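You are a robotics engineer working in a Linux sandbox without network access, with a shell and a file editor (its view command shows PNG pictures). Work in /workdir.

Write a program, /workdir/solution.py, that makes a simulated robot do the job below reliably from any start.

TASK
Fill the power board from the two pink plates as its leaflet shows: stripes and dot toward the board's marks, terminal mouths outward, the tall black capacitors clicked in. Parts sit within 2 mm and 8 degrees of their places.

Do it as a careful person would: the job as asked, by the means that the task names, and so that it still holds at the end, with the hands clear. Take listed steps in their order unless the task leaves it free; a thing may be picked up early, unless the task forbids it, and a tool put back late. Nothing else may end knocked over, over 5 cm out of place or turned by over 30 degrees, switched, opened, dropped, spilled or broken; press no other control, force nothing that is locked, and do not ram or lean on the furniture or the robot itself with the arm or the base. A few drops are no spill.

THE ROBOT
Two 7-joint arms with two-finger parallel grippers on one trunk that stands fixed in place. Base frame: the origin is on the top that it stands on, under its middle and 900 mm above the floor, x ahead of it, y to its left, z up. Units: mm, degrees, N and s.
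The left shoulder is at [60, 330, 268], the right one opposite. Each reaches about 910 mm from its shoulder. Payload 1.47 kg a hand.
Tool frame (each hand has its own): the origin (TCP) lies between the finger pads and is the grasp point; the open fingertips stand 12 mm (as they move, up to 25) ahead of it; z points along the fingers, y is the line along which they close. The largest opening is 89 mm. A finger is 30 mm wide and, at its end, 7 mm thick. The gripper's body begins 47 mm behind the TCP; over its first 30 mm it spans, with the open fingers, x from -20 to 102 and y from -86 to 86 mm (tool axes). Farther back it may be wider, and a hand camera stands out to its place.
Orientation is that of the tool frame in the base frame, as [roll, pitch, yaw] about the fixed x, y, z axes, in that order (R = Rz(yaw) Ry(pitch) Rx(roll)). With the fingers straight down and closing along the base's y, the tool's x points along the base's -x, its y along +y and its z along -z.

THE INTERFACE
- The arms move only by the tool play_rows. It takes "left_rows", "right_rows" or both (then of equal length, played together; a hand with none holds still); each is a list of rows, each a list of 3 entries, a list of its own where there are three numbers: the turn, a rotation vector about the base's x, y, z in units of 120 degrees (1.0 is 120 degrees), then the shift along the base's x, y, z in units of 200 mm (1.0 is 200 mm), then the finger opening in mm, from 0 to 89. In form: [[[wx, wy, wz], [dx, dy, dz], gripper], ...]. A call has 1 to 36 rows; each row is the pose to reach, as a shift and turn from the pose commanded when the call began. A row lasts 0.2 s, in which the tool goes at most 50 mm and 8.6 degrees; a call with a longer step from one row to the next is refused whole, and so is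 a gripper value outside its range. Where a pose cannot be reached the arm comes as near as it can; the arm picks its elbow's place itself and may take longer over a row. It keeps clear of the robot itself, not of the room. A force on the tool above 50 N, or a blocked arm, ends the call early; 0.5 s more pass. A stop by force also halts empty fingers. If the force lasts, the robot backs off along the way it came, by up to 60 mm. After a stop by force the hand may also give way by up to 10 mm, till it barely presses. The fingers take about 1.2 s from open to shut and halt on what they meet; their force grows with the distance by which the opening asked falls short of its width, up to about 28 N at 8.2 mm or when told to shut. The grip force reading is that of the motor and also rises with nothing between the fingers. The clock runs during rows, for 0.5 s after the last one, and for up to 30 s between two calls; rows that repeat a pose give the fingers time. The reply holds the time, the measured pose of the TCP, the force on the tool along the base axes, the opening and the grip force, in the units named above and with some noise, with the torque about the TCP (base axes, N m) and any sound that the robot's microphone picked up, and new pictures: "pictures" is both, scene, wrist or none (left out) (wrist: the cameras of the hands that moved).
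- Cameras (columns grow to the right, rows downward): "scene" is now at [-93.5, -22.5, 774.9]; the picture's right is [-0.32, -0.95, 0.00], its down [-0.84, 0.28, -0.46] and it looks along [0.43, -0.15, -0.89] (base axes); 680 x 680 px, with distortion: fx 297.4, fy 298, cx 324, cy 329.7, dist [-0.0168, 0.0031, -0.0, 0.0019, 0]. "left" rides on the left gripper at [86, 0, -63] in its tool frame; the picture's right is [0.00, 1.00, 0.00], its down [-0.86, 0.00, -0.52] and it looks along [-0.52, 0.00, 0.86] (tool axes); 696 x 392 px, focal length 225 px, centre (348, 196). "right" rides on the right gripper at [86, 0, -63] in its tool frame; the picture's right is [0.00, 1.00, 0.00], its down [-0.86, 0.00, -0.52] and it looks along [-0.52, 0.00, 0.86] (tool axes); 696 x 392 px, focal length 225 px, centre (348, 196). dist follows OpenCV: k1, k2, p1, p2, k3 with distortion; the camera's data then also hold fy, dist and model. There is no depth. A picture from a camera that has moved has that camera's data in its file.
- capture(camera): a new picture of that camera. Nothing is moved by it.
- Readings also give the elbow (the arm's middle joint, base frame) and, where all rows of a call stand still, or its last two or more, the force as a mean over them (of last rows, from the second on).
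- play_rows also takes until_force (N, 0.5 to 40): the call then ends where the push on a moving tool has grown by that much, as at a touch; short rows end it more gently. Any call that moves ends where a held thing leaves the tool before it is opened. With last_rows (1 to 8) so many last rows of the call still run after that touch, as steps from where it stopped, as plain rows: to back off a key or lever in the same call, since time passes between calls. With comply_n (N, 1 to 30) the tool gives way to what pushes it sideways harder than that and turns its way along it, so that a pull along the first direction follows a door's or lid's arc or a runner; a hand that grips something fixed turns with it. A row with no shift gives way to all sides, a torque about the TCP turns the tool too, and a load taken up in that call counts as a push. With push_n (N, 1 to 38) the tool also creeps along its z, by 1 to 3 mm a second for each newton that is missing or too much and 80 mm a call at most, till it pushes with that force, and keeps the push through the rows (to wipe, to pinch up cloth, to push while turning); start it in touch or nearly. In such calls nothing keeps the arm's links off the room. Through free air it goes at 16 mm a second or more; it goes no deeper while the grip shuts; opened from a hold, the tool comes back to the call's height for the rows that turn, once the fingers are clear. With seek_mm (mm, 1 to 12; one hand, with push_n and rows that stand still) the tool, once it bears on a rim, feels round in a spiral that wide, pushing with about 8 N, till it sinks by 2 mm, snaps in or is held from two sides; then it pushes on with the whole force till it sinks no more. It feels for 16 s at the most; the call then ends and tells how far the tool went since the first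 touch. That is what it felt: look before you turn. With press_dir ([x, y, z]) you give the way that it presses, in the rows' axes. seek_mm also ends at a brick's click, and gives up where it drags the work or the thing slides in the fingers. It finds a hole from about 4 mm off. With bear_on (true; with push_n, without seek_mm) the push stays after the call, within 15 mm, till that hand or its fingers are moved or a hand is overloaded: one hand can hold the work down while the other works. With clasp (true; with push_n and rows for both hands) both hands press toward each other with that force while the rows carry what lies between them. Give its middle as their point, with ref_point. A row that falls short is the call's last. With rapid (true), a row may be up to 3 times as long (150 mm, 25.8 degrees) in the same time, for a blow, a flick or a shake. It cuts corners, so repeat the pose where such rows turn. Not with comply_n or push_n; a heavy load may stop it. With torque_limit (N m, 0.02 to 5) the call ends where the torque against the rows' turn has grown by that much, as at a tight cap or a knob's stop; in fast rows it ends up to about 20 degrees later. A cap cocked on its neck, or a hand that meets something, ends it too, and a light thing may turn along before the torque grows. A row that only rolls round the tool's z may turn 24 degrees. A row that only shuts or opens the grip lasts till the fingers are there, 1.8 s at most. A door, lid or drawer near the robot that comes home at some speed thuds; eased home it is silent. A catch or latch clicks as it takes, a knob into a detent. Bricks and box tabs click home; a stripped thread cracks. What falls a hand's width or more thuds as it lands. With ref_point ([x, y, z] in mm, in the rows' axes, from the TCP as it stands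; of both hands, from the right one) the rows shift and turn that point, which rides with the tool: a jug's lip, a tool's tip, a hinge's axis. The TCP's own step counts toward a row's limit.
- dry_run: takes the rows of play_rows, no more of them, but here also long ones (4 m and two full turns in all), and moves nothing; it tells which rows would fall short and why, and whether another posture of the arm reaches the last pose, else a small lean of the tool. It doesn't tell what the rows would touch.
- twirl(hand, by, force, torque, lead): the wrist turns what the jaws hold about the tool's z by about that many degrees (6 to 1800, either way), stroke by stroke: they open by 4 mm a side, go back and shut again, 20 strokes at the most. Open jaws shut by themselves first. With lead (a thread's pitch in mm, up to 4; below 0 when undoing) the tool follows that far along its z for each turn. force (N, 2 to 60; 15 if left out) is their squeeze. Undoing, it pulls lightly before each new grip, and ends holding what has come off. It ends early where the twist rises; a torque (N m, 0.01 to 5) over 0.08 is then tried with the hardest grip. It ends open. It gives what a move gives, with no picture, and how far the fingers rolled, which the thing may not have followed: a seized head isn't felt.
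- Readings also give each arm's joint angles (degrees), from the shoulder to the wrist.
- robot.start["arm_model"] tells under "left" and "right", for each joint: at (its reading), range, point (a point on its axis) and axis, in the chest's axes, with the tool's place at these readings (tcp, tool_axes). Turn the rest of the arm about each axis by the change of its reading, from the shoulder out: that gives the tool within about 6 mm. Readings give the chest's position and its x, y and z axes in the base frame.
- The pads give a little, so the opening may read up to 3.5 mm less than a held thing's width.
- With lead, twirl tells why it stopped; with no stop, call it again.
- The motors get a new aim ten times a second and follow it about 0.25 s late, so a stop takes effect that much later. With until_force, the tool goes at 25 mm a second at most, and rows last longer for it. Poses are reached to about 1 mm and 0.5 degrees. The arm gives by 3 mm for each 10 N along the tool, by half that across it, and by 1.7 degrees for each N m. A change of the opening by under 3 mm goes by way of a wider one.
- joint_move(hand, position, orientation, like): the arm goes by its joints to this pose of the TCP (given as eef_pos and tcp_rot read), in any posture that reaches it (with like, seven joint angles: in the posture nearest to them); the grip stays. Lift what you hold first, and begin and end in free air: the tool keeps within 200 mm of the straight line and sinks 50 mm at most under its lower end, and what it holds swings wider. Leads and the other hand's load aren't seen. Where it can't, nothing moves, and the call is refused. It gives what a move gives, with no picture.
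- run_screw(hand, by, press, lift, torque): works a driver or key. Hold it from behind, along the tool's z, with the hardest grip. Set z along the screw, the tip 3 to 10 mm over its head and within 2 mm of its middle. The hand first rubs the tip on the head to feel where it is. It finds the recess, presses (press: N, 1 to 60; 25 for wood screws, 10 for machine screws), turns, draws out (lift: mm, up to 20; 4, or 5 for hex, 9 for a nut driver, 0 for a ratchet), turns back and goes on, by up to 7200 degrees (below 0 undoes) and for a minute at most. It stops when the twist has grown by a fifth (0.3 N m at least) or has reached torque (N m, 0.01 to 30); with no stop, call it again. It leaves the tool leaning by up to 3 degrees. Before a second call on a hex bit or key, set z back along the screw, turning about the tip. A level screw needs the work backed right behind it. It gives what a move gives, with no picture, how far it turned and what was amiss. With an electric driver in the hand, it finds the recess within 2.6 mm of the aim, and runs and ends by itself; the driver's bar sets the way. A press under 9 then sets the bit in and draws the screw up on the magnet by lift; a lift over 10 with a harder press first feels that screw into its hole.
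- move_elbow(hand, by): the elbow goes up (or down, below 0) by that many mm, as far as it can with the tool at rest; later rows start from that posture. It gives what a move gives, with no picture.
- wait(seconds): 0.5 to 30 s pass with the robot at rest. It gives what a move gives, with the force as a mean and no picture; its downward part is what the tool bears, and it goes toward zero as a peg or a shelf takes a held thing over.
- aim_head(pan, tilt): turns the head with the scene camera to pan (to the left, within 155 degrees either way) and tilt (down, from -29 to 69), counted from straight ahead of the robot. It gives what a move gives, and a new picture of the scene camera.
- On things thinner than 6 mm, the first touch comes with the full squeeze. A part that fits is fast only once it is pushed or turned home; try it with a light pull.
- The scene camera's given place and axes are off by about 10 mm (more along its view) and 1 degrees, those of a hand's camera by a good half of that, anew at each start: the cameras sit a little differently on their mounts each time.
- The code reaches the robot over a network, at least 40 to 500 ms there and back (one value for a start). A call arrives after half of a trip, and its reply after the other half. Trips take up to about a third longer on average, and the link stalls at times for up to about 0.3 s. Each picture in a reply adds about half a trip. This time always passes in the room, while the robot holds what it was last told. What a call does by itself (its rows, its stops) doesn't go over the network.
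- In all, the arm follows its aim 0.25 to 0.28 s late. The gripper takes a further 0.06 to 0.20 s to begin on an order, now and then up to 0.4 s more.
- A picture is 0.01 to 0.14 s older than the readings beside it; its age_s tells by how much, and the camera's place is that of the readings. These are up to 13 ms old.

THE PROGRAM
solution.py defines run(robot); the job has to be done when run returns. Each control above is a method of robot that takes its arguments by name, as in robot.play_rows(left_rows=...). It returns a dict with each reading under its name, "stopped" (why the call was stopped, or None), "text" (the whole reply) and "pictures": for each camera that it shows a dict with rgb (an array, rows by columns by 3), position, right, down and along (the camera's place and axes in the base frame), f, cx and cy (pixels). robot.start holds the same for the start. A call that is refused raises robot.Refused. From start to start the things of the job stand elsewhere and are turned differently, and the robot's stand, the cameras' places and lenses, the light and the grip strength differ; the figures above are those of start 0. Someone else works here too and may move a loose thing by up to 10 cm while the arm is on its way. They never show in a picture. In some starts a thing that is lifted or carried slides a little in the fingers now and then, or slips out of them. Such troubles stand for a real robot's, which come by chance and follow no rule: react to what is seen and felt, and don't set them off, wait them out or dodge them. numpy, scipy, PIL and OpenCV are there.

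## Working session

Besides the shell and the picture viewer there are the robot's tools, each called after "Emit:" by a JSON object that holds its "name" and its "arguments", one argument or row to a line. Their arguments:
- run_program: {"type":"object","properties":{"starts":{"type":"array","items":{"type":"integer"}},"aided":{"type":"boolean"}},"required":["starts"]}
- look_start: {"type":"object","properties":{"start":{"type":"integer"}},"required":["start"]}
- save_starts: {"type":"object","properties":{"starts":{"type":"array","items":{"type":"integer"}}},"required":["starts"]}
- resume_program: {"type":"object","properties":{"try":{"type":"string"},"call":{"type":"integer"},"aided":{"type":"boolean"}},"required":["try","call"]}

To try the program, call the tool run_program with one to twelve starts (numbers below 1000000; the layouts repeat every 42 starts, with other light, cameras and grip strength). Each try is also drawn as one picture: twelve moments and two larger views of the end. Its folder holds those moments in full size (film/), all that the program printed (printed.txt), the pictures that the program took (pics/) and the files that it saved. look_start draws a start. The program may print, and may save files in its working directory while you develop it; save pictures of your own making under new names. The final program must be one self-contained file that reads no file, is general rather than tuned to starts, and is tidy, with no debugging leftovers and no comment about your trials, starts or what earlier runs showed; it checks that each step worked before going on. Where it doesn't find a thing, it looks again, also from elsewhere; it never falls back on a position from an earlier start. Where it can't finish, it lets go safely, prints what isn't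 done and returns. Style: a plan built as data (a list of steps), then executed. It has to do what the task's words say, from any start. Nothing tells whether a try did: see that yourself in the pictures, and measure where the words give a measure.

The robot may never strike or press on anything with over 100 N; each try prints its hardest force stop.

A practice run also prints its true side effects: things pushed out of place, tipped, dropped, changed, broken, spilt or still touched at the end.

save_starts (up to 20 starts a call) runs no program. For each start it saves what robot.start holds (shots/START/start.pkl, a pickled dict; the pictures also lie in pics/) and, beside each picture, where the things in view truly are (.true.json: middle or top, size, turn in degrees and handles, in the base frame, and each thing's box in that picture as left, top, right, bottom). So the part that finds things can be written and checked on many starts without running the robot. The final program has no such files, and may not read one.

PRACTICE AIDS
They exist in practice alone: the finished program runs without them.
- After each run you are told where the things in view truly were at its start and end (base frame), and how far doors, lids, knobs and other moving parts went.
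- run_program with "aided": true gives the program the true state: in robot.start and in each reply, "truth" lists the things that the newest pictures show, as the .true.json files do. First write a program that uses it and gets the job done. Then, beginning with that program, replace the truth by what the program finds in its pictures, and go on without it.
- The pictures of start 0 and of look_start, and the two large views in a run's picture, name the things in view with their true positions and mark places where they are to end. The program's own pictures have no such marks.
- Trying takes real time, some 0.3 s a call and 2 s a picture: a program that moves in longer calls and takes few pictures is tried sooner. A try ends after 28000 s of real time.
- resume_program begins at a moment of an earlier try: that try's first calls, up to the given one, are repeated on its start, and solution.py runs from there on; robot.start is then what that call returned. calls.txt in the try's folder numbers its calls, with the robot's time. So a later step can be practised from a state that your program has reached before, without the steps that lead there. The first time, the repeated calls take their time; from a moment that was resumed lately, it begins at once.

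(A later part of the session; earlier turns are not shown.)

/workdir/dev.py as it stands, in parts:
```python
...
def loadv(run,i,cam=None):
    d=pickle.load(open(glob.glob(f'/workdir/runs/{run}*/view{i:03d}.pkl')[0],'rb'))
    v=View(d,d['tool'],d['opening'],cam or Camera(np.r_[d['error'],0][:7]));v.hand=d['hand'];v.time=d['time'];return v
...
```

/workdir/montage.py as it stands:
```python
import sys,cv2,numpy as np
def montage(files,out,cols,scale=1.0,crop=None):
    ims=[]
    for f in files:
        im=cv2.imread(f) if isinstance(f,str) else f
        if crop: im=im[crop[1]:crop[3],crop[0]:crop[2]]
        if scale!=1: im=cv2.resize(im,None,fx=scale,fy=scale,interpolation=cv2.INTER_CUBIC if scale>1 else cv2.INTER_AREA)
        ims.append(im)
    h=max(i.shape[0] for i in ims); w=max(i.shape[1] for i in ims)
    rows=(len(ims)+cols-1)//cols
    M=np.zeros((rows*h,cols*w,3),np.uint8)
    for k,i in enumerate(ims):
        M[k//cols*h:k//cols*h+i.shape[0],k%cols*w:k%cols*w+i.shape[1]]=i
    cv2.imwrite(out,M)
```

```bash
cd /workdir && cat src/d_parts.py src/e_board.py
```

```text
# ---------------------------------------------------------------- the parts

class Solid:
    """A convex prism: an outline drawn counter-clockwise, from `low` to `high` along the third axis of `frame`.

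    Only `crisp` solids have edges to measure by; `tone` is 1 or -1 for a mark brighter or darker than all round it.
    """

    def __init__(self, outline, low, high, colour, frame=np.eye(3), crisp=True, tone=0):
        outline, n = np.asarray(outline, float), len(outline)
        sides = np.roll(outline, -1, axis=0) - outline
        outward = np.c_[sides[:, 1], -sides[:, 0], np.zeros(n)] / np.linalg.norm(sides, axis=1)[:, None]
        self.corners = np.vstack([np.c_[outline, np.full(n, level)] for level in (low, high)]) @ frame.T
        self.normals = np.vstack([outward, -Z, Z]) @ frame.T
        self.offsets = np.sum(self.normals * self.corners[[*range(n), 0, n]], axis=1)
        self.colour, self.tone = colour, tone
        # Rows of two corners and the two faces that meet between them.
        edges = [(n + k, n + (k + 1) % n, k, n + 1) for k in range(n)]
        if high - low > 0.5:
            edges += [(k, (k + 1) % n, k, n) for k in range(n)] + [(k, n + k, k, (k - 1) % n) for k in range(n)]
        self.edges = np.array(edges if crisp else [], int).reshape(-1, 4)

    def entry(self, origin, rays):
        """The multiple of each ray at which it enters the solid; infinite where it misses."""
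        pace = rays @ self.normals.T
        reach = (self.offsets - self.normals @ origin) / np.where(np.abs(pace) < 1e-9, 1e-9, pace)
        enters = np.where(pace < 0, reach, -np.inf).max(axis=-1)
        leaves = np.where(pace >= 0, reach, np.inf).min(axis=-1)
        return np.where((enters < leaves) & (enters > 0), enters, np.inf)


def rect(width, depth, u=0.0, v=0.0):
    return np.array([(-1, -1), (1, -1), (1, 1), (-1, 1)]) * (width / 2, depth / 2) + (u, v)


def arc(radius, angles):
    return radius * np.c_[np.cos(np.radians(angles)), np.sin(np.radians(angles))]


def disc(radius, u=0.0, v=0.0, sides=28):
    return arc(radius, np.arange(sides) * 360 / sides) + (u, v)


def mark(outline, level, colour, **options):
    return Solid(outline, level - 0.1, level + 0.05, colour, **options)


FRONT = np.array([X, Z, -Y]).T


def film_solids(width, depth, height):
    return [Solid(rect(width, depth), 0, height, "yellow")]


def bridge_solids(width, height, dot, dot_u, dot_v):
    return [Solid(rect(width, width), 0, height, "black"), mark(disc(dot, dot_u, dot_v, 12), height, "red", tone=1),
            mark(rect(14, 2.6, 0, 4), height, "white", crisp=False)]


def terminal_solids(colour, ways, width, depth, height, screw, screw_v, mouth_width, mouth_height, mouth_z):
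    solids = [Solid(rect(width, depth), 0, height, colour)]
    for u in (np.arange(ways) - (ways - 1) / 2) * 10:
        solids += [mark(disc(screw, u, screw_v, 12), height, "white", crisp=colour != "grey"),
                   mark(rect(mouth_width, mouth_height, u, mouth_z), depth / 2, "dark", frame=FRONT, tone=-1)]
    return solids


def relay_solids(width, depth, height, bar_width, bar_depth, bar_u):
    return [Solid(rect(width, depth), 0, height, "orange"),
            mark(rect(bar_width, bar_depth, bar_u), height, "black", tone=-1)]


def fuse_solids(radius, shoulder, cap, height, slot_length, slot_width):
    return [Solid(disc(radius), 0, shoulder, "black"), Solid(disc(cap), shoulder, height, "brown"),
            mark(rect(slot_length, slot_width), height, "black", tone=-1)]


def can_solids(colour, radius, height, lid, half_angle, proud):
    stripe = np.vstack([arc(radius + proud, np.linspace(-half_angle, half_angle, 5)),
                        arc(lid + 0.5, [half_angle, -half_angle])])
    return [Solid(disc(radius), 0, height, colour), Solid(stripe, 0, height + 0.1, "white"),
            mark(disc(lid), height + 0.1, "white", tone=1)]


def transformer_solids(width, depth, shoulder, top_width, top_depth, height, label_width, label_depth, label_v):
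    return [Solid(rect(width, depth), 0, shoulder, "blue"), Solid(rect(top_width, top_depth), shoulder, height, "blue"),
            mark(rect(label_width, label_depth, 0, label_v), height, "white", tone=1)]


def choke_solids(width, depth, foot, middle, ring, tube):
    solids = [Solid(rect(width, depth), 0, foot, "black")]
    for angle in range(0, 360, 30):
        frame = rot_y(angle)
        wound = 30 < angle % 180 < 150
        along, across = middle * frame[2, 0], middle * frame[2, 2]
        piece = disc(tube + 0.6 * wound, 0, across + ring, 10)
        solids.append(Solid(piece, along - 3.6, along + 3.6, "copper" if wound else "yellow",
                            frame=frame @ np.array([Y, Z, X]).T, crisp=False))
    return solids


def regulator_solids(width, height, front, wall, back, fin, chip_width, chip_depth, chip_low, chip_high):
    comb = [rect(fin, back - wall, u, (back + wall) / 2) for u in np.linspace(-1, 1, 7) * (width - fin) / 2]
    comb.append(rect(width, wall - front, 0, (wall + front) / 2))
    colours = ["steel"] * 7 + ["mirror"]
    return ([Solid(outline, 0, height, colour, crisp=False) for outline, colour in zip(comb, colours)]
            + [mark(outline, height, colour, tone=1) for outline, colour in zip(comb, colours)]
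            + [Solid(rect(chip_width, chip_depth, 0, front - chip_depth / 2), chip_low, chip_high, "black")])


@dataclass(eq=False)
class Kind:
    """A kind of part. Its frame lies in the middle of its underside, turned as the board's frame when it is set."""
    name: str
    solids: list
    pins: list
    places: list
    widths: dict            # what the fingers span when they close along a direction of the part's frame
    grip_height: float      # of the fingertips over the underside
    two_way: bool = False   # may be set turned by half a turn
    clicks: bool = False
    pointer: tuple = None   # of a round part: points on the mark that tells its turn, and the mark's tone

    def __post_init__(self):
        corners = np.vstack([solid.corners for solid in self.solids])
        self.ranges = np.c_[corners.min(axis=0), corners.max(axis=0)]
        self.hull = box_points(*(self.ranges - [(0, 0), (0, 0), (PIN_LENGTH, 0)]))


@dataclass(eq=False)
class Part:
    kind: Kind
    pose: tuple


def pin_pair(half):
    return [(-half, 0), (half, 0)]


def round_widths(diameter):
    return {direction: diameter for direction in (90, 60, 120, 0, 30, 150)}


PIN_LENGTH = 6.3
DIMS = {
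    "film": (film_solids, (), [25.5, 10.5, 18.2]),
    "bridge": (bridge_solids, (), [18.3, 10.2, 2.65, -5, -5]),
    "term": (terminal_solids, ("green", 2), [19.3, 13.5, 18.1, 2.75, 1.05, 5.2, 3.8, 7.7]),
    "mains": (terminal_solids, ("grey", 3), [29.4, 13.5, 18.1, 2.75, 1.05, 5.2, 3.8, 7.7]),
    "relay": (relay_solids, (), [28.2, 12.4, 20.2, 4, 11, -10.5]),
    "fuse": (fuse_solids, (), [6.9, 17.9, 6.0, 25.0, 10.5, 1.3]),
    "filter": (can_solids, ("purple",), [7.9, 24.2, 5.65, 35, 0.2]),
    "snap": (can_solids, ("black",), [12.25, 39.6, 8.9, 34.5, 0.2]),
    "transformer": (transformer_solids, (), [42.8, 36.25, 20.8, 30.3, 26.5, 32.2, 26.3, 9.2, -6.9]),
    "choke": (choke_solids, (), [27.4, 17.6, 2.6, 16, 9.5, 4.5]),
    "reg": (regulator_solids, (), [34.8, 37.4, -7.9, -5.7, 7.9, 1.3, 9.4, 4.1, 9.8, 19.1]),
}
def _s(k): return DIMS[k][0](*DIMS[k][1],*DIMS[k][2])
FILM = Kind("film capacitor", _s("film"), pin_pair(11.25), [(-84, -28), (-40, -28)], {90: 11}, 4, two_way=True)
BRIDGE = Kind("bridge rectifier", _s("bridge"), list(product((-6, 6), (-6, 6))), [(-42, 8)], {90: 19, 0: 19}, 2.5)
TERMINAL = Kind("output terminal", _s("term"), pin_pair(5), [(22, -64), (76, -64)], {90: 14, 0: 20}, 4)
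MAINS = Kind("mains terminal", _s("mains"), pin_pair(10), [(-70, -64)], {90: 14, 0: 30}, 4)
RELAY = Kind("output relay", _s("relay"), [(-11, 3.75), (-11, -3.75), (10, 0)], [(22, -28), (76, -28)], {90: 13}, 5)
FUSE = Kind("upright fuse holder", _s("fuse"), pin_pair(3.75), [(94, 8)], round_widths(14), 6, two_way=True,
            pointer=(np.c_[np.linspace(-4.5, 4.5, 13), np.zeros(13), np.full(13, 25.0)], -1))
FILTER = Kind("filter capacitor", _s("filter"), pin_pair(3.75), [(-4, 8), (29, 8), (62, 8)], round_widths(16), 7,
              pointer=(np.c_[arc(7, np.arange(-36, 37, 3)), np.full(25, 24.2)], 1))
TRANSFORMER = Kind("potted transformer", _s("transformer"), [(-7.5, 12.5), (7.5, 12.5), (-15, -12.5), (15, -12.5)],
                   [(-76, 52)], {90: 37, 0: 44}, 6)
CHOKE = Kind("ring choke", _s("choke"), list(product((-10, 10), (-6, 6))), [(-84, 8)], {90: 11}, 8, two_way=True)
REGULATOR = Kind("finned regulator", _s("reg"), pin_pair(12.7), [(82, 52)], {0: 35}, 16)
SNAP_IN = Kind("snap-in capacitor", _s("snap"), pin_pair(5), [(-14, 52), (30, 52)], round_widths(25), 16, clicks=True,
               pointer=(np.c_[arc(11, np.arange(-36, 37, 3)), np.full(25, 39.6)], 1))
KINDS = (FILM, BRIDGE, TERMINAL, MAINS, RELAY, FUSE, FILTER, TRANSFORMER, CHOKE, REGULATOR, SNAP_IN)
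KEY=dict(zip("film bridge term mains relay fuse filter transformer choke reg snap".split(),KINDS))


# ---------------------------------------------------------------- finding the board

BOARD_HEIGHT = 19.0
PADS = np.array([(place[0] + u, place[1] + v, 0) for kind in KINDS for place in kind.places for u, v in kind.pins])


@lru_cache(maxsize=None)
def pad_templates(step):
    """A solder pad, a dark hole in a bright ring, as cameras of different sharpness show it."""
    radius = np.linalg.norm(grid(6.0, 6.0, step), axis=-1)
    ring = np.where(radius < 1.2, 0, np.where(radius < 2.4, 1, 0.15)).astype(np.float32)
    cut = round(3.0 / step)
    return [cv2.GaussianBlur(ring, (0, 0), blur / step)[cut:-cut, cut:-cut] for blur in (0.4, 0.65, 0.85)]


def pad_likeness(view, pixels, step):
    grey = view.sample(pixels).mean(axis=2)
    return np.max([cv2.matchTemplate(grey, template, cv2.TM_CCOEFF_NORMED) for template in pad_templates(step)], axis=0)


def spot_board(view, height):
    """The rough pose of the board anywhere in the picture, by the pattern of its pads; or None."""
    points = grid(230, 260, 0.5) + view.on_level(view.centre, height)
    match, points = pad_likeness(view, view.project(points), 0.5), points[6:-6, 6:-6]
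    peaks = (match == cv2.dilate(match, np.ones((9, 9)))) & (match > 0.7) & view.inside(view.project(points), 4)
    spots = points[peaks][np.argsort(-match[peaks])[:100], :2]
    if len(spots) < 6:
        return None
    best = (0, None, None)
    for yaw, scale in product(np.arange(0, 360, 1.5), (0.94, 0.97, 1.0, 1.03, 1.06)):
        middles = spots[:, None] - scale * (PADS @ rot_z(yaw).T)[None, :, :2]
        cells = np.floor((middles - middles.min(axis=(0, 1))) / 2.5).astype(int)
        votes = np.zeros(cells.max(axis=(0, 1)) + 2, np.float32)
        np.add.at(votes, (cells[..., 0], cells[..., 1]), 1)
        votes = votes[1:, 1:] + votes[:-1, 1:] + votes[1:, :-1] + votes[:-1, :-1]
        if votes.max() > best[0]:
            offset = cells - np.unravel_index(votes.argmax(), votes.shape)
            best = (votes.max(), yaw, np.nonzero(np.all((offset >= 0) & (offset <= 1), axis=-1)))
    count, yaw, (spot, pad) = best
    if count < max(6, 0.3 * min(len(spots), len(PADS))):
        return None
    seen = view.project(np.c_[spots[spot], np.full(len(spot), height)])
    middle = np.median(spots[spot] - (PADS[pad] @ rot_z(yaw).T)[:, :2], axis=0)
    fit = least_squares(lambda x: (view.project(to_world(flat_pose(*x), PADS[pad])) - seen).ravel(),
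                        [*middle, height, yaw], loss="soft_l1")
    return flat_pose(*fit.x)


def find_pads(view, board, search=2.0):
    """Which pads show near where the board's pose puts them, and at which pixels."""
    step = 0.2
    patch = grid(3.0 + search, 3.0 + search, step)
    found, pixels = [], []
    for index, pad in enumerate(PADS):
        where = view.project(to_world(board, pad + patch))
        if not view.inside(where).all():
            continue
        match = pad_likeness(view, where, step)
        row, col = np.unravel_index(match.argmax(), match.shape)
        if match[row, col] > 0.8 and 0 < min(row, col) and max(row, col) < len(match) - 1:
            fine = np.array([col + peak_offset(*match[row, col - 1:col + 2]),
                             row + peak_offset(*match[row - 1:row + 2, col])]) - len(match) // 2
            found.append(index)
            pixels.append(view.project(to_world(board, pad + np.r_[fine * step, 0])))
    return np.array(found, int), np.array(pixels).reshape(-1, 2)


def calibrate(camera, sightings, board):
    """Fit the camera's mount and the board's pose to (view, pad numbers, pixels); gives the pose and the misfit."""
    def misfit(x):
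        camera.error = x[3:]
        pose = flat_pose(x[0], x[1], BOARD_HEIGHT, x[2])
        seen = [(view.project(to_world(pose, PADS[pads])) - pixels).ravel() for view, pads, pixels in sightings]
        return np.concatenate(seen + [x[3:] / CAMERA_DOUBT * 0.5])

    x = least_squares(misfit, np.r_[board[0][:2], yaw_of(board[1]), camera.error], loss="soft_l1", f_scale=0.5).x
    return flat_pose(x[0], x[1], BOARD_HEIGHT, x[2]), float(np.std(misfit(x)[:-7]))


def track_board(view, board):
    """The board's pose in this view, starting from a pose within 2 mm; None if too few pads agree."""
    pads, pixels = find_pads(view, board)
    if len(pads) < 2:
        return None
    start = np.r_[board[0], yaw_of(board[1])]

    def misfit(x):
        seen = (view.project(to_world(flat_pose(*x), PADS[pads])) - pixels).ravel()
        return np.r_[seen, (x - start) * [0.05, 0.05, 1.0, 1.0]]

    fit = least_squares(misfit, start, loss="soft_l1", f_scale=0.3)
    agree = np.linalg.norm(misfit(fit.x)[:-4].reshape(-1, 2), axis=1) < 0.7
    return flat_pose(*fit.x) if agree.sum() >= max(2, 0.6 * len(pads)) else None
```

```bash
cd /workdir && cat src/f_fit.py src/f_look.py
```

```text
# ---------------------------------------------------------------- measuring a part by its edges

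@lru_cache(maxsize=None)
def finger_solids(opening):
    return [Solid(rect(x[1] - x[0], y[1] - y[0], np.mean(x), np.mean(y)), *z, "black")
            for x, y, z in finger_boxes(opening)]


def covered(view, points, others):
    """Which points the fingers or other parts hide from the camera."""
    hidden = np.zeros(len(points), bool)
    eye, middle = view.pose[0], points.mean(axis=0)
    near = [(part.kind.solids, part.pose) for part in others if rod_distance(part.pose[0][None], eye, middle, 0)[0] < 80]
    for solids, pose in [(finger_solids(round(view.opening, 1)), view.tool)] + near:
        origin = to_local(pose, eye)
        rays = to_local(pose, points) - origin
        for solid in solids:
            hidden |= solid.entry(origin, rays) < 1
    return hidden


def edge_samples(view, solids, pose, others):
    """Rows for points along a part's visible edges: the point and the edge's direction in its frame, and the tone."""
    eye = to_local(pose, view.pose[0])
    spacing = 1.5 * length(eye) / view.focal
    rows = []
    for si,solid in enumerate(solids):
        facing = solid.normals @ eye > solid.offsets
        for first, second, one, other in solid.edges:
            crease = solid.normals[one] @ solid.normals[other] < 0.7
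            if facing[one] != facing[other] or (crease and facing[one]):
                way = solid.corners[second] - solid.corners[first]
                count = max(1, int(length(way) / spacing))
                shares = ((np.arange(count) + 0.5) / count)[slice(1, -1) if count > 3 else slice(None)]
                rows += [[*(solid.corners[first] + share * way), *(way / length(way)), solid.tone,si,first,second,share] for share in shares]
    rows = np.array(rows)
    rays = rows[:, :3] - eye
    depth = np.min([solid.entry(eye, rays) for solid in solids], axis=0)
    shown = depth > 1 - 0.5 / np.linalg.norm(rays, axis=1)
    world = to_world(pose, rows[:, :3])
    return rows[shown & view.inside(view.project(world), 6) & ~covered(view, world, others)]


def match_edges(view, pose, samples, search):
    """For each edge point the nearest edge in the picture: its pixel, the normal, and whether there is one."""
    points, directions, tones = samples[:, :3], samples[:, 3:6], samples[:, 6:7]
    pixels = view.project(to_world(pose, points))
    along = view.project(to_world(pose, points + directions)) - pixels
    along /= np.maximum(np.linalg.norm(along, axis=1, keepdims=True), 1e-6)
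    normals = along[:, ::-1] * (1, -1)
    steps = np.arange(-search - 0.75, search + 0.76, 0.25)
    line = pixels[:, None] + steps[None, :, None] * normals[:, None]
    profile = sum(view.sample(line + side * along[:, None]) for side in (-1, 0, 1)) / 3
    rise = profile[:, 4:] - profile[:, :-4]
    change = np.linalg.norm(rise, axis=2) * (rise.sum(axis=2) * tones >= 0)
    inner, steps = change[:, 1:-1], steps[3:-3]
    peaks = (inner >= change[:, :-2]) & (inner > change[:, 2:]) & (inner > 0.035 * view.rgb.mean())
    best = np.where(peaks, inner * np.exp(-(steps / search) ** 2), 0).argmax(axis=1)
    rows = np.arange(len(points))
    offset = steps[best] + 0.25 * peak_offset(*(change[rows, best + k] for k in range(3))).clip(-1, 1)
    return pixels + offset[:, None] * normals, normals, peaks[rows, best]


STANDING = np.array([5, 5, 0.02, 0.05, 0.05, 15])


def fit_part(views, part, doubt, others=(), axes=None, searches=(4, 2.5, 1.5, 1.5)):
    """Refine a part's pose, which is off by about `doubt` in shift and turn along `axes` (its own, if none).

    Gives the pose and the share of its visible edges that the pictures bear out.
    """
    axes = part.pose[1] if axes is None else axes

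    def moved(x):
        return part.pose[0] + axes @ x[:3], rot_vec(axes @ x[3:]) @ part.pose[1]

    def misfit(x):
        pose = moved(x)
        return np.concatenate([np.sum((view.project(to_world(pose, points)) - pixels) * normals, axis=1)
                               for view, points, pixels, normals in matches])

    change = np.zeros(6)
    for search in searches:
        matches, count = [], 0
        for view in views:
            samples = edge_samples(view, part.kind.solids, moved(change), others)
            if len(samples):
                pixels, normals, found = match_edges(view, moved(change), samples, search)
                matches.append((view, samples[found, :3], pixels[found], normals[found]))
                count += len(samples)
        if count < 12:
            return part.pose, 0.0
        for scale in (search / 2, search / 3, search / 3):
            off = misfit(change)
            slope = np.array([misfit(change + 0.01 * unit) - off for unit in np.eye(6)]).T / 0.01
            weighted = slope.T / (1 + (off / scale) ** 2)
            change = change - np.linalg.solve(weighted @ slope + np.diag(doubt ** -2.0), weighted @ off + change / doubt ** 2)
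    return moved(change), np.sum(np.abs(misfit(change)) < 0.8) / count


# ---------------------------------------------------------------- recognising parts by their colours

def portrait(kind, eye, step):
    """A part as seen from `eye` in its frame: points, their colours, and 1 for those on it, -1 for a rim round it."""
    middle, reach = kind.ranges.mean(axis=1), length(np.ptp(kind.ranges, axis=1)) / 2 + 5
    axes = np.linalg.svd((eye - middle)[None])[2][::-1]
    rays = grid(reach, reach, step) @ axes + middle - eye
    entries = np.array([solid.entry(eye, rays) for solid in kind.solids])
    depth, shown = entries.min(axis=0), entries.argmin(axis=0)
    gap, (rows, cols) = distance_transform_edt(np.isinf(depth), step, return_indices=True)
    colours = np.array([list(COLOURS).index(solid.colour) for solid in kind.solids])[shown[rows, cols]]
    keep = (gap == 0) | ((gap > 1.2) & (gap < 4))
    return (eye + rays * depth[rows, cols][..., None])[keep], colours[keep], np.where(gap == 0, 1, -1)[keep]


@lru_cache(maxsize=None)
def sketch(kind, direction):
    """A portrait cut down to random points, every third of which is on the rim."""
    points, colours, signs = portrait(kind, np.array(direction) / length(direction) * 170 + Z * 15, 1.2)
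    wanted = np.tile([1, 1, -1], 80)
    chosen, random = np.zeros(len(wanted), int), np.random.default_rng(0)
    for sign in (1, -1):
        pool = random.permutation(np.flatnonzero(signs == sign))
        chosen[wanted == sign] = np.resize(pool, np.sum(wanted == sign))
    return points[chosen], colours[chosen], wanted


def likeness(views, kind, rotation, places, count):
    """For each place, how much the pictures look as if the part were there, up to 1."""
    total, seen = np.zeros((2, len(places), 2))
    for view in views:
        toward = (view.pose[0] - places) @ rotation - Z * 15
        directions = np.round(3 * toward / np.linalg.norm(toward, axis=1, keepdims=True))
        _, firsts, groups = np.unique(directions @ (1, 8, 64), return_index=True, return_inverse=True)
        for group, first in enumerate(firsts):
            points, colours, signs = (array[:count] for array in sketch(kind, tuple(directions[first])))
            fits, free = view.colour_at(places[groups == group, None] + points @ rotation.T, colours)
            sides = np.c_[signs > 0, signs < 0].astype(np.float32)
            total[groups == group] += fits @ sides
            seen[groups == group] += free @ sides
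    return (total / np.maximum(seen, 0.4 * len(views) * count * np.array([2, 1]) / 3)) @ (1, -0.7)


def shown_area(views, part, others):
    """The area in mm2, summed over the pictures, in which the part shows its own colours; and that in plain view."""
    matching = plain = 0.0
    for view in views:
        points, colours, signs = portrait(part.kind, to_local(part.pose, view.pose[0]), 0.5)
        points, colours = to_world(part.pose, points[signs > 0]), colours[signs > 0]
        fits, free = view.colour_at(points, colours)
        free = free * ~covered(view, points, others)
        matching, plain = matching + fits @ free / 4, plain + free.sum() / 4
    return matching, plain


def best_pose(views, kind, rotations, places, count):
    scores = np.array([likeness(views, kind, rotation, places, count) for rotation in rotations])
    turn, place = np.unravel_index(scores.argmax(), scores.shape)
    return (places[place], rotations[turn]), scores.max()


def find_parts(views, places, wanted):
    """The parts of the wanted kinds that stand on any of the places."""
    guesses = []
    for kind in set(wanted):
        scores = np.max([likeness(views, kind, rot_z(yaw), places, 60) for yaw in range(0, 180, 30)], axis=0)
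        for _ in range(wanted.count(kind) + 1):
            if scores.max() < 0.35:
                break
            spot = places[scores.argmax()]
            scores[np.linalg.norm(places - spot, axis=1) < 18] = 0
            pose, score = best_pose(views, kind, [rot_z(yaw) for yaw in range(0, 360, 15)],
                                    spot + grid(3, 3, 1).reshape(-1, 3), 240)
            guesses.append((score, Part(kind, pose)))
    parts = []
    for score, part in sorted(guesses, key=lambda guess: -guess[0]):
        if DEBUG: print('    guess',part.kind.name,part.pose[0],round(yaw_of(part.pose[1])),'%.2f'%score)
        apart = all(length(part.pose[0] - other.pose[0]) > 24 for other in parts)
        if score > 0.5 and apart and sum(other.kind is part.kind for other in parts) < wanted.count(part.kind):
            parts.append(part)
    return parts


def spun_to_mark(views, part):
    """A round part's pose, turned about its axis to where its mark shows best."""
    points, tone = part.kind.pointer
    turns = np.arange(0, 360, 2)
    spun = np.array([to_world(turned(part.pose, turn), points) for turn in turns])
    light = sum(np.log(view.sample(view.project(spun)).mean(axis=2).clip(5)).mean(axis=1) for view in views)
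    return turned(part.pose, turns[np.argmax(tone * light)])


def turn_by_marks(views, part, others):
    """Measure a standing part and tell its way round; gives by how much (mm2) that way fits its marks best."""
    turns = (0,) if part.kind.two_way else (0, 90, 180, 270) if part.kind is BRIDGE else (0, 180)
    part.pose, _ = fit_part(views, part, STANDING, others)
    if part.kind.pointer:
        part.pose = spun_to_mark(views, part)
    areas = []
    for turn in turns:
        pose, _ = fit_part(views, Part(part.kind, turned(part.pose, turn)), STANDING, others, searches=(2.5, 1.5))
        matching, plain = shown_area(views, Part(part.kind, pose), others)
        areas.append((matching - plain, pose))
    areas.sort(key=lambda item: -item[0])
    part.pose = areas[0][1]
    return areas[0][0] - areas[1][0] if len(areas) > 1 else np.inf


DEBUG=False
```

```bash
cd /workdir && cat src/g_arm.py src/h_hold.py exp2.py exp3.py
```

```text
# ---------------------------------------------------------------- moving an arm

class Arm:
    """One arm: its latest readings, the pose last commanded, and its camera."""

    def __init__(self, robot, hand):
        self.robot, self.hand, self.camera = robot, hand, Camera()
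        self.read(robot.start)
        self.aim, self.grip = self.pose, min(self.opening, 89.0)
        self.load = None

    def read(self, reply):
        def value(name):
            return np.array(reply[f"{self.hand}_{name}"], float)

        self.reply = reply
        self.pose = value("eef_pos"), Rotation.from_euler("xyz", value("tcp_rot"), degrees=True).as_matrix()
        self.joints, self.opening = value("joint angles"), float(value("grip_width"))
        self.force = value("mean force" if f"{self.hand}_mean force" in reply else "wrist_force")

    def rows_to(self, pose, grip, step):
        shift, turn = pose[0] - self.aim[0], turn_between(self.aim[1], pose[1])
        count = int(np.clip(np.ceil(max(length(shift) / step, length(turn) / 6)), 1, 30))
        return [[(turn * k / count / 120).tolist(), (shift * k / count / 200).tolist(), float(grip)]
                for k in range(1, count + 1)]

    def move(self, pose=None, grip=None, step=20.0, rest=0, **options):
        """Go straight to the pose, `step` mm a row, and rest there for some rows; gives why it stopped, or None."""
        pose, self.grip = self.aim if pose is None else pose, self.grip if grip is None else grip
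        rows = self.rows_to(pose, self.grip, step)
        self.read(self.robot.play_rows(**{f"{self.hand}_rows": rows + rows[-1:] * rest}, **options))
        stopped, way = self.reply["stopped"], pose[0] - self.aim[0]
        if stopped and "row's line" in stopped:
            self.aim = self.aim[0] + way * ((self.pose[0] - self.aim[0]) @ way) / (way @ way), pose[1]
        elif stopped or "measured one" in self.reply["text"]:
            self.aim = self.pose
        else:
            self.aim = pose
        return stopped

    def glide(self, pose, **options):
        """A straight move through free air that has to arrive."""
        stopped = self.move(pose, **options)
        if stopped or length(self.pose[0] - pose[0]) > 6:
            raise Trouble(f"the {self.hand} arm did not arrive ({stopped or 'it fell short'})")

    def rest(self, seconds=0.5):
        self.read(self.robot.wait(seconds=seconds))

    def travel(self, pose, choices=None):
        """Go to the pose by the joints, on a way that is clear of the furniture and the parts."""
        choices = choices or (joints for joints in postures(self.hand, pose, self.joints)
                              if arm_clearance(self.hand, joints, self.opening, self.load) > 6)
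        for goal in islice(choices, 5):
            stops = route(self.hand, self.joints, goal, self.opening, self.load)
            try:
                if stops is not None:
                    return self.pass_through(stops)
            except self.robot.Refused:
                continue
        raise Trouble(f"the {self.hand} arm has no free way to {np.round(pose[0])}")

    def pass_through(self, stops):
        for stop in stops:
            for joints in split_leg(self.hand, self.joints, stop):
                pose = tool_pose(self.hand, joints)
                angles = Rotation.from_matrix(pose[1]).as_euler("xyz", degrees=True)
                self.read(self.robot.joint_move(hand=self.hand, position=pose[0].tolist(),
                                                orientation=angles.tolist(), like=joints.tolist()))
                self.aim = self.pose if self.reply["stopped"] else pose
                if self.reply["stopped"]:
                    raise Trouble(f"the {self.hand} arm was stopped on its way ({self.reply['stopped']})")

    def look(self):
        picture = self.robot.capture(camera=self.hand)["pictures"][self.hand]
        return View(picture, self.pose, self.opening, self.camera)

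    def look_at(self, target, distance, heading, lean):
        """Take a picture with the target in the middle of it."""
        rotation = pointing_down(heading, lean)
        self.travel((target - rotation @ (CAMERA_MOUNT[0] + CAMERA_MOUNT[1][:, 2] * distance), rotation))
        return self.look()


# ---------------------------------------------------------------- choosing how to hold a part

FINGER_PLAY = 4.0
HOVER = 60.0
PINS_FREE = 11.0
PALLET_RIMS = [((side * 124 - 5, side * 124 + 5), (-98, 98), (-19, 6)) for side in (1, -1)]
PALLET_RIMS += [((side * 114 - 7, side * 114 + 7), (v - 5, v + 5), (0, 7)) for side in (1, -1) for v in (31, -46)]


@dataclass
class Hold:
    """A way to take a part: the tool's pose in the part's frame, the fingers' opening, the part's turn on its place."""
    tool: tuple
    width: float
    turn: float
    hand: str = None

    @property
    def opening(self):
        return self.width + 2 * FINGER_PLAY


def hold_pose(kind, width, heading, lean):
    rotation = pointing_down(heading, lean)
    height = kind.grip_height + 15 * abs(np.sin(np.radians(lean))) - 6 * rotation[2, 2]
    return Z * height - rotation[:, 2] * (fingertip_reach(width) - 6), rotation


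def obstacles(parts, board):
    return [(part.pose, part.kind.ranges) for part in parts] + [(board, ranges) for ranges in PALLET_RIMS]


def room(points, boxes):
    return min(box_distance(to_local(pose, points), ranges).min() for pose, ranges in boxes)


@dataclass
class Way:
    """A free way to a tool pose: the offset from it at which the hand hovers, and the arm's posture there."""
    hover: np.ndarray
    joints: np.ndarray
    room: float


def ways_to(hand, tool, opening, load, boxes, near=None):
    """Free ways down to a tool pose, straight or along the fingers; the last stretch, for the pins, is upright."""
    points = to_world(tool, np.vstack([HAND_BODY, finger_points(round(opening)), load]))
    for slant in (0, 1) if tool[1][2, 2] > -0.995 else (0,):
        hover = Z * HOVER + slant * (HOVER - PINS_FREE) * tool[1][:, 2] / tool[1][2, 2] * (1, 1, 0)
        offsets = [0 * Z] + [Z * PINS_FREE + share * (hover - Z * PINS_FREE) for share in np.linspace(0, 1, 5)]
        space = room(np.vstack([points + offset for offset in offsets]), boxes)
        if space < 1 or furniture_distance(np.vstack([points, points + hover])).min() < 5:
            continue
        for upper in postures(hand, shifted(tool, hover), near):
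            if arm_clearance(hand, upper, opening, load) > 5:
                lower = follow(hand, upper, tool)
                if lower is not None and arm_clearance(hand, lower, opening, load) > 5:
                    yield Way(hover, upper, space)


def choose_hold(part, place, boxes, hands):
    """The best way to take the part from where it stands to its place, or None."""
    kind, ranked = part.kind, []
    for leans in ((0,), (12, -12, 20), (25, -20, 30)):
        for (rank, (closing, width)), side, lean, turn in product(enumerate(kind.widths.items()), (90, -90), leans,
                                                                  (0, 180) if kind.two_way else (0,)):
            hold = Hold(hold_pose(kind, width, closing + side, lean), width, turn)
            load = to_local(hold.tool, kind.hull)
            for order, hand in enumerate(hands):
                least = rank + 6 * order + abs(lean) / 10
                if any(cost < least + 1.5 for cost, _ in ranked):
                    break
                first = next(ways_to(hand, compose(part.pose, hold.tool), hold.opening, load, boxes), None)
                last = first and next(ways_to(hand, compose(turned(place, turn), hold.tool), hold.opening, load, boxes,
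                                              first.joints), None)
                if last:
                    cost = (least + strain(hand, first.joints) + strain(hand, last.joints)
                            + np.abs(first.joints - last.joints).max() / 100 + max(0, 5 - min(first.room, last.room)))
                    if DEBUG: print(hand,closing+side,lean,first.joints.round(),last.joints.round(),first.hover.round(),last.hover.round(),round(cost,1))
                    ranked.append((cost, replace(hold, hand=hand)))
                    break
        if any(cost < 9 for cost, _ in ranked):
            break
    return min(ranked, key=lambda item: item[0])[1] if ranked else None


def place_pose(board, place):
    return compose(board, flat_pose(*place, 0, 0))


def settle(arm,pose,held=None,tol=0.25,tries=3):
    held=held or (np.zeros(3),np.eye(3))
    for _ in range(tries):
        now,want=compose(arm.pose,held),compose(pose,held)
        err=want[0]-now[0];tw=turn_between(now[1],want[1])
        if length(err)<tol and length(tw)<0.5: break
        a=compose(arm.aim,held)
        arm.move(compose((a[0]+err,rot_vec(tw)@a[1]),invert(held)),rest=1)
    print('  settled',np.round(compose(arm.pose,held)[0]-compose(pose,held)[0],2))
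def sh(p): return np.round(np.r_[p[0],Rotation.from_matrix(p[1]).as_euler('xyz',degrees=True)],2)
def run(robot):
    arms={h:Arm(robot,h) for h in('left','right')};L,A=arms.values()
    T={t['name']:t for t in robot.start['truth']}
    g=lambda n,z:flat_pose(*T[n]['centre'][:2],z,T[n]['yaw'])
    LP=[('transformer',0,0,0),('reg',-1,-72,270),('choke',-54,0,270),('bridge',-54,-72,0),('film',-100,0,270),('film',-100,-72,0),('mains',-146,-38,270)]
    RP=[('fuse',0,0,0),('term',0,48,90),('term',0,96,270),('relay',46,16,270),('relay',46,86,90),('filter',94,0,180),('filter',94,48,90),('filter',94,96,270),('snap',144,26,0),('snap',145,87,90)]
    parts=[Part(KEY[k],compose(g(n,12),flat_pose(x,y,0,a))) for n,P in (('potted transformer',LP),('upright fuse holder',RP)) for k,x,y,a in P]
    L.glide((np.array([330,0,330.]),L.aim[1]),step=45)
    PARK={'left':(np.array([330,450,260.]),pointing_down(-90)),'right':(np.array([210,-590,260.]),pointing_down(-60))}
    A.travel(PARK['right'])
    c=np.r_[T['solder pallet']['centre'][:2],19]
    def cal(arm,views):
        S=[]
        for d,h,l in views:
            v=arm.look_at(c,d,h,l);b=spot_board(v,19);S.append((v,*find_pads(v,b)))
        board,mis=calibrate(arm.camera,S,b);print('cal',sh(board),np.round(arm.camera.error,2),mis);return board
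    todo=list(parts);cur=None
    for kind,pl,hand,tests in ((FILM,0,'left',((0.7,0,0),(1.2,0,0),(1.8,0,0),(0,-1.2,0),(0,1.2,0),(0,2,1),(-2,-1,2))),(BRIDGE,0,'left',((0.8,0,0),(-.8,0,0),(1.5,1.5,1))),(TRANSFORMER,0,'left',((0.8,0,0),(-.8,0,0),(1.5,1.5,1))),(REGULATOR,0,'left',()),
                          (FILTER,0,'right',((0.8,0,0),(-.8,0,0),(0,.8,0),(0,-.8,0),(1.5,1.5,1))),(SNAP_IN,0,'right',())):
      try:
        arm=arms[hand]
        if cur is not arm:
            if cur: cur.travel(PARK[cur.hand])
            cur=arm;board=cal(arm,((220,0,-20),(180,90,-10),(170,-120,0),(190,170,-10)) if hand=='left' else ((220,0,-20),(180,90,-10),(170,-90,0),(190,150,-10)))
        p=[q for q in todo if q.kind is kind][0];todo.remove(p);others=[q for q in parts if q is not p]
        hold=choose_hold(p,place_pose(board,kind.places[pl]),obstacles(others,board),(hand,))
        print('==',kind.name,sh(hold.tool),hold.turn)
        way=way_out(compose(p.pose,hold.tool),HOVER)
        arm.travel(way[2],way_postures(hand,way,hold.opening,None))
        arm.move(grip=hold.opening,rest=2)
        v=arm.look();p.pose,q=fit_part([v],p,STANDING,others);print('  fit',sh(p.pose),q)
        way=way_out(compose(p.pose,hold.tool),HOVER)
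        arm.glide(way[1]);settle(arm,way[1],invert(hold.tool))
        v=arm.look();p.pose,q=fit_part([v],p,STANDING,others);print('  fit near',sh(p.pose),q)
        way=way_out(compose(p.pose,hold.tool),HOVER)
        arm.glide(way[0],step=5);settle(arm,way[0],invert(hold.tool))
        arm.move(grip=0,rest=2)
        held=compose(invert(arm.pose),p.pose);print('  held',sh(held))
        arm.move(shifted(arm.aim,Z*11),step=3,rest=2)
        arm.glide(way[2])
        arm.load=to_world(held,kind.hull)
        def inhand(v,held):
            pose,q=fit_part([v],Part(kind,compose(v.tool,held)),np.array([3,2,.05,.5,2,5.]),others,v.tool[1])
            h=compose(invert(v.tool),pose);print('  inhand',sh(h),q);return h
        held=inhand(arm.look(),held)
        def seat(): return compose(turned(place_pose(board,kind.places[pl]),hold.turn),invert(held))
        way=way_out(seat(),HOVER)
        arm.travel(way[2],way_postures(hand,way,hold.opening,arm.load))
        v=arm.look();b=track_board(v,board);print('  board',b and sh(b));board=b or board;held=inhand(v,held)
        arm.glide(shifted(seat(),Z*10))
        v=arm.look();b=track_board(v,board);print('  board near',b and sh(b));board=b or board;held=inhand(v,held)
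        for dx,dy,seek in ((0,0,0),)+tests+(((0,0,0),) if tests else ()):
            off=place_pose(board,(0,0))[1]@[dx,dy,0]
            top=shifted(seat(),off+Z*8.5)
            arm.move(shifted(arm.aim,Z*(top[0][2]-arm.pose[0][2])),step=3)
            arm.move(top,rest=1);settle(arm,top,held)
            if seek==2:
                arm.move(rest=3,push_n=12,seek_mm=4,press_dir=[0,0,-1]);print(arm.reply['text'][:400]);arm.aim=arm.pose
            else: arm.move(shifted(arm.aim,-Z*12),step=1.5,until_force=6)
            print('  TEST',dx,dy,seek,'left',np.round(to_local(turned(place_pose(board,kind.places[pl]),0),compose(arm.pose,held)[0]),2),arm.force)
            if seek==1 or (not tests and compose(arm.pose,held)[0][2]>20.5):
                arm.move(rest=3,push_n=12 if tests else 30,seek_mm=4,press_dir=[0,0,-1]);print(arm.reply['text'][:400]);arm.aim=arm.pose
                print('  SEEK left',np.round(to_local(turned(place_pose(board,kind.places[pl]),0),compose(arm.pose,held)[0]),2),arm.force)
            if seek: held=inhand(arm.look(),held)
        arm.move(grip=hold.opening,rest=2);arm.load=None
        p.pose=turned(place_pose(board,kind.places[pl]),hold.turn)
        arm.move(shifted(arm.aim,Z*HOVER))
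        v=arm.look();b=track_board(v,board);pose,q=fit_part([v],p,STANDING,others);print('  final',sh(compose(invert(place_pose(b or board,kind.places[pl])),pose)),q)
      except Exception as e:
        import traceback;traceback.print_exc(file=__import__('sys').stdout);break
def run(robot):
    arms={h:Arm(robot,h) for h in('left','right')};L,A=arms.values()
    T={t['name']:t for t in robot.start['truth']}
    g=lambda n,z:flat_pose(*T[n]['centre'][:2],z,T[n]['yaw'])
    L.glide(shifted(L.aim,Z*max(0,310-L.aim[0][2])),step=45)
    L.glide((np.array([330,0,330.]),L.aim[1]),step=45)
    PARK={'left':(np.array([330,450,260.]),pointing_down(-90)),'right':(np.array([210,-590,260.]),pointing_down(-60))}
    A.travel(PARK['right'])
    c=np.r_[T['solder pallet']['centre'][:2],19]
    for arm,plate in ((L,to_world(g('potted transformer',20),[-70,-37,0])),(A,to_world(g('upright fuse holder',20),[72,50,0]))):
        for name,target,views,n in (('over',np.array([270,-130 if arm is L else -330,12.]),((340,0,-28),(340,90,-28),(340,-90,-28)),1),
                       ('board',c,((220,0,-20),(180,90,-10),(170,-100,-5),(190,160,-10),(170,45,0),(170,-45,0)),4),
                       ('plate',plate,((185,0,-25),(175,120,-5),(175,-120,-5),(175,60,-5),(175,-60,-5),(175,180,-5)),4)):
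            k=0
            for d,h,l in views:
                try: print('@',name,h,len(_views));arm.look_at(target,d,h,l);k+=1
                except Trouble as e: print('@ FAIL',e)
                if k==n: break
        if arm is L: arm.travel(PARK[arm.hand])
```

```bash
cd /workdir && cat layouts.py t_a.py t_find.py dev.py prep011.py; ls runs runs/011_start14 | head -60; nproc
```

```text
from dev import *
import json
LP=[('transformer',0,0,0),('reg',-1,-72,270),('choke',-54,0,270),('bridge',-54,-72,0),('film',-100,0,270),('film',-100,-72,0),('mains',-146,-38,270)]
RP=[('fuse',0,0,0),('term',0,48,90),('term',0,96,270),('relay',46,16,270),('relay',46,86,90),('filter',94,0,180),('filter',94,48,90),('filter',94,96,270),('snap',144,26,0),('snap',145,87,90)]
def layout(s):
    T={}
    for f in glob.glob(f'shots/{s}/pics/*.true.json'):
        for t in json.load(open(f))['things']: T[t['name']]=t
    g=lambda n,z:flat_pose(*T[n]['centre'][:2],z,T[n]['yaw'])
    parts=[Part(KEY[k],compose(g(n,12),flat_pose(x,y,0,a))) for n,P in (('potted transformer',LP),('upright fuse holder',RP)) for k,x,y,a in P]
    return g('solder pallet',19),parts
ORDER=[(k,p) for k in (FILM,BRIDGE,TERMINAL,MAINS,RELAY,FUSE,FILTER,TRANSFORMER,CHOKE,REGULATOR,SNAP_IN) for p in k.places]
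if __name__=='__main__':
  import sys
  for s in map(int,sys.argv[1:]):
    board,parts=layout(s);todo=list(parts);out=[];t=time.time()
    for k,pl in ORDER:
        p=[q for q in todo if q.kind is k][0];todo.remove(p)
        place=place_pose(board,pl)
        h=choose_hold(p,place,obstacles([q for q in parts if q is not p],board),('left','right') if p.pose[0][1]>-200 else ('right','left'))
        if h is None: out.append(k.name[:5]+' NONE')
        else: out.append('%s%d/%d'%(h.hand[0],round(yaw_of(h.tool[1]@np.diag([-1,1,-1]))),round(np.degrees(np.arcsin(-h.tool[1][2,0])))))
        p.pose=place
    print(s,' '.join(out),'%.0fs'%(time.time()-t),flush=True)
from layouts import *
import sys,dev
dev.DEBUG=True
for s in map(int,sys.argv[1:]):
    board,parts=layout(s)
    for p in parts[:2]:
        k=p.kind;place=place_pose(board,k.places[0]);t=time.time()
        others=[q for q in parts if q.kind in (CHOKE,REGULATOR) and q is not p] if k is TRANSFORMER else [Part(a,place_pose(board,b)) for a,b in ORDER[:14]]
        h=choose_hold(p,place,obstacles(others,board),('left','right'))
        print('   ',s,k.name,h and '%s%d/%d'%(h.hand[0],round(yaw_of(h.tool[1]@np.diag([-1,1,-1]))),round(np.degrees(np.arcsin(-h.tool[1][2,0])))),'%.0fs'%(time.time()-t))
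from layouts import *
import sys,dev
D=pickle.load(open('prep011.pkl','rb'));NK={k.name:k for k in KINDS}
wanted=[k for k in KINDS for _ in k.places]
for (s,hand),(e,P,b) in D.items():
    if hand not in sys.argv[1:]: continue
    o=0 if hand=='left' else 9;cam=Camera(e);t=time.time()
    V=[loadv('011_start%d'%s,o+i,cam) for i in range(5,8)]
    c=np.mean([p[0] for n,p in P],0);G=(grid(130,130,3)+c).reshape(-1,3)
    pk=np.max([v.colour_at(G,0)[0] for v in V],0)
    hull=cv2.convexHull(G[np.mean([v.colour_at(G,0)[0] for v in V],0)>.6,:2].astype(np.float32));G=G[[cv2.pointPolygonTest(hull,tuple(map(float,g[:2])),True)>5 for g in G]]
    F=find_parts(V,G,wanted);t1=time.time();out=[]
    for p in F:
        sc=likeness(V,p.kind,p.pose[1],p.pose[0][None],240)[0]
        m=turn_by_marks(V,p,[q for q in F if q is not p]);n,tp=min(P,key=lambda x:length(x[1][0]-p.pose[0]))
        dy=wrap(yaw_of(p.pose[1])-yaw_of(tp[1]));dy=wrap(2*dy)/2 if p.kind.two_way else dy
        if n in('snap-in capacitor','finned regulator'): tp=(p.pose[0],tp[1]);dy=wrap(4*(yaw_of(p.pose[1])-yaw_of(P[5][1][1])))/4 if 'snap' in n else dy
        if 'fuse' in n: dy=wrap(2*(yaw_of(p.pose[1])-yaw_of(P[1][1][1])+90))/2
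        bad=n!=p.kind.name or length(tp[0]-p.pose[0])>1 or abs(dy)>3
        out.append('%s %.2f/%.0f/q%.2f%s'%(p.kind.name.split()[-1][:1]+p.kind.name[:4],sc,m,fit_part(V,p,STANDING,[q for q in F if q is not p])[1],' BAD(%.1f,%.0f)'%(length(tp[0]-p.pose[0]),dy) if bad else ''))
    print(s,hand,len(G),len(F),'%.0f %.0fs'%(t1-t,time.time()-t1),*sorted(out),sep=' | ',flush=True)
import glob,pickle,numpy as np,cv2,time
exec(''.join(open(f).read() for f in sorted(glob.glob('/workdir/src/*.py'))))
from montage import montage
np.set_printoptions(precision=2,suppress=True,linewidth=170)
def loadv(run,i,cam=None):
    d=pickle.load(open(glob.glob(f'/workdir/runs/{run}*/view{i:03d}.pkl')[0],'rb'))
    v=View(d,d['tool'],d['opening'],cam or Camera(np.r_[d['error'],0][:7]));v.hand=d['hand'];v.time=d['time'];return v
def crop(v,P,half=30,size=240,gain=1.3,draw=None):
    c=v.project(np.array(P,float));s=half*v.focal/to_local(v.pose,P)[2]
    k=size/2/s
    M=np.array([[-k,0,size/2+k*c[0]],[0,-k,size/2+k*c[1]]])
    im=cv2.warpAffine(np.clip(v.rgb*gain,0,255).astype(np.uint8)[:,:,::-1].copy(),M,(size,size),flags=cv2.INTER_CUBIC)
    for pts,col in (draw or []):
        for p in np.reshape(pts,(-1,2)): cv2.circle(im,tuple(np.round((M@np.r_[p,1])*16).astype(int)),12,col,-1,cv2.LINE_AA,4)
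    return im
from layouts import *
D={}
for s in (14,24,30,33,12,23,7,40):
    board,parts=layout(s);run='011_start%d'%s
    for hand,o,P in (('left',0,parts[:7]),('right',9,parts[7:])):
        cam=Camera();S=[]
        for i in range(o+1,o+5):
            v=loadv(run,i,cam);b=spot_board(v,19)
            if b is None: print('no board',s,i);continue
            S.append((v,*find_pads(v,b)))
        b,m=calibrate(cam,S,b);print(s,hand,[len(x[1]) for x in S],b[0]-board[0],'%.2f'%(yaw_of(b[1])-yaw_of(board[1])),cam.error,'%.2f'%m,end=' ')
        V=[loadv(run,i,cam) for i in range(o+5,o+9)];Q=[]
        for p in P:
            p.pose,q=fit_part(V,p,STANDING,[x for x in P if x is not p]);Q.append(q)
        print('minq %.2f'%min(Q))
        D[s,hand]=(cam.error,[(p.kind.name,p.pose) for p in P],b)
pickle.dump(D,open('prep011.pkl','wb'))
runs:
002_start1
005_start0
006_start0
007_start0
008_start0
009_start0
010_start0
011_start12
011_start14
011_start23
011_start24
011_start30
011_start33
011_start40
011_start7

runs/011_start14:
calls.txt
film
film.png
pics
printed.txt
solution.py
view000.pkl
view001.pkl
view002.pkl
view003.pkl
view004.pkl
view005.pkl
view006.pkl
view007.pkl
view008.pkl
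view009.pkl
view010.pkl
view011.pkl
view012.pkl
view013.pkl
view014.pkl
view015.pkl
view016.pkl
view017.pkl
2
```

View /workdir/start0/pics/000_scene.png

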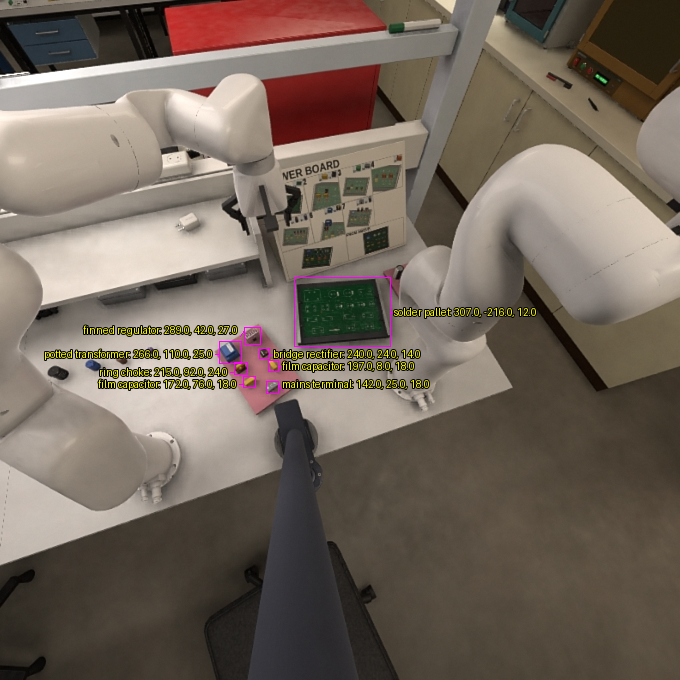

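```bash
cd /workdir && export OMP_NUM_THREADS=1 OPENBLAS_NUM_THREADS=1 && cat montage.py && cat > t_ov.py <<'E'
from layouts import *
ims=[]
for s in (14,24,30,33,12,23):
    for i in (0,9):
        v=loadv('011_start%d'%s,i);ims.append(np.clip(v.rgb,0,255).astype(np.uint8)[:,:,::-1])
rows=[np.hstack(ims[k:k+2]) for k in range(0,8,2)]
cv2.imwrite('v/ov.png',np.vstack(rows))
E
python3 t_ov.py; cat runs/011_start14/calls.txt | cut -c1-150 | head -50
```

```text
import sys,cv2,numpy as np
def montage(files,out,cols,scale=1.0,crop=None):
    ims=[]
    for f in files:
        im=cv2.imread(f) if isinstance(f,str) else f
        if crop: im=im[crop[1]:crop[3],crop[0]:crop[2]]
        if scale!=1: im=cv2.resize(im,None,fx=scale,fy=scale,interpolation=cv2.INTER_CUBIC if scale>1 else cv2.INTER_AREA)
        ims.append(im)
    h=max(i.shape[0] for i in ims); w=max(i.shape[1] for i in ims)
    rows=(len(ims)+cols-1)//cols
    M=np.zeros((rows*h,cols*w,3),np.uint8)
    for k,i in enumerate(ims):
        M[k//cols*h:k//cols*h+i.shape[0],k%cols*w:k%cols*w+i.shape[1]]=i
    cv2.imwrite(out,M)
1 0.9 s play_rows
2 2.0 s play_rows
3 3.8 s joint_move
4 5.5 s joint_move
5 7.2 s joint_move
6 8.9 s joint_move
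7 10.8 s joint_move
8 11.0 s capture
9 12.7 s joint_move
10 12.9 s capture
11 15.7 s joint_move
12 15.9 s capture
13 20.4 s joint_move
14 20.7 s capture
15 23.8 s joint_move
16 24.0 s capture
17 26.1 s joint_move
18 28.4 s joint_move
19 28.6 s capture
20 30.3 s joint_move
21 33.7 s joint_move
22 33.9 s capture
23 38.7 s joint_move
24 40.1 s joint_move
25 40.3 s capture
26 41.9 s joint_move
27 47.7 s joint_move
28 49.1 s joint_move
29 49.3 s capture
30 50.9 s joint_move
31 53.6 s joint_move
32 55.4 s joint_move
33 55.7 s capture
34 58.4 s joint_move
35 60.9 s joint_move
36 61.1 s capture
37 63.7 s joint_move
38 64.0 s capture
39 68.5 s joint_move
40 68.7 s capture
41 72.3 s joint_move
42 75.7 s joint_move
43 75.9 s capture
44 77.7 s joint_move
45 80.9 s joint_move
46 81.1 s capture
47 83.5 s joint_move
48 85.7 s joint_move
49 89.0 s joint_move
50 89.2 s capture
```

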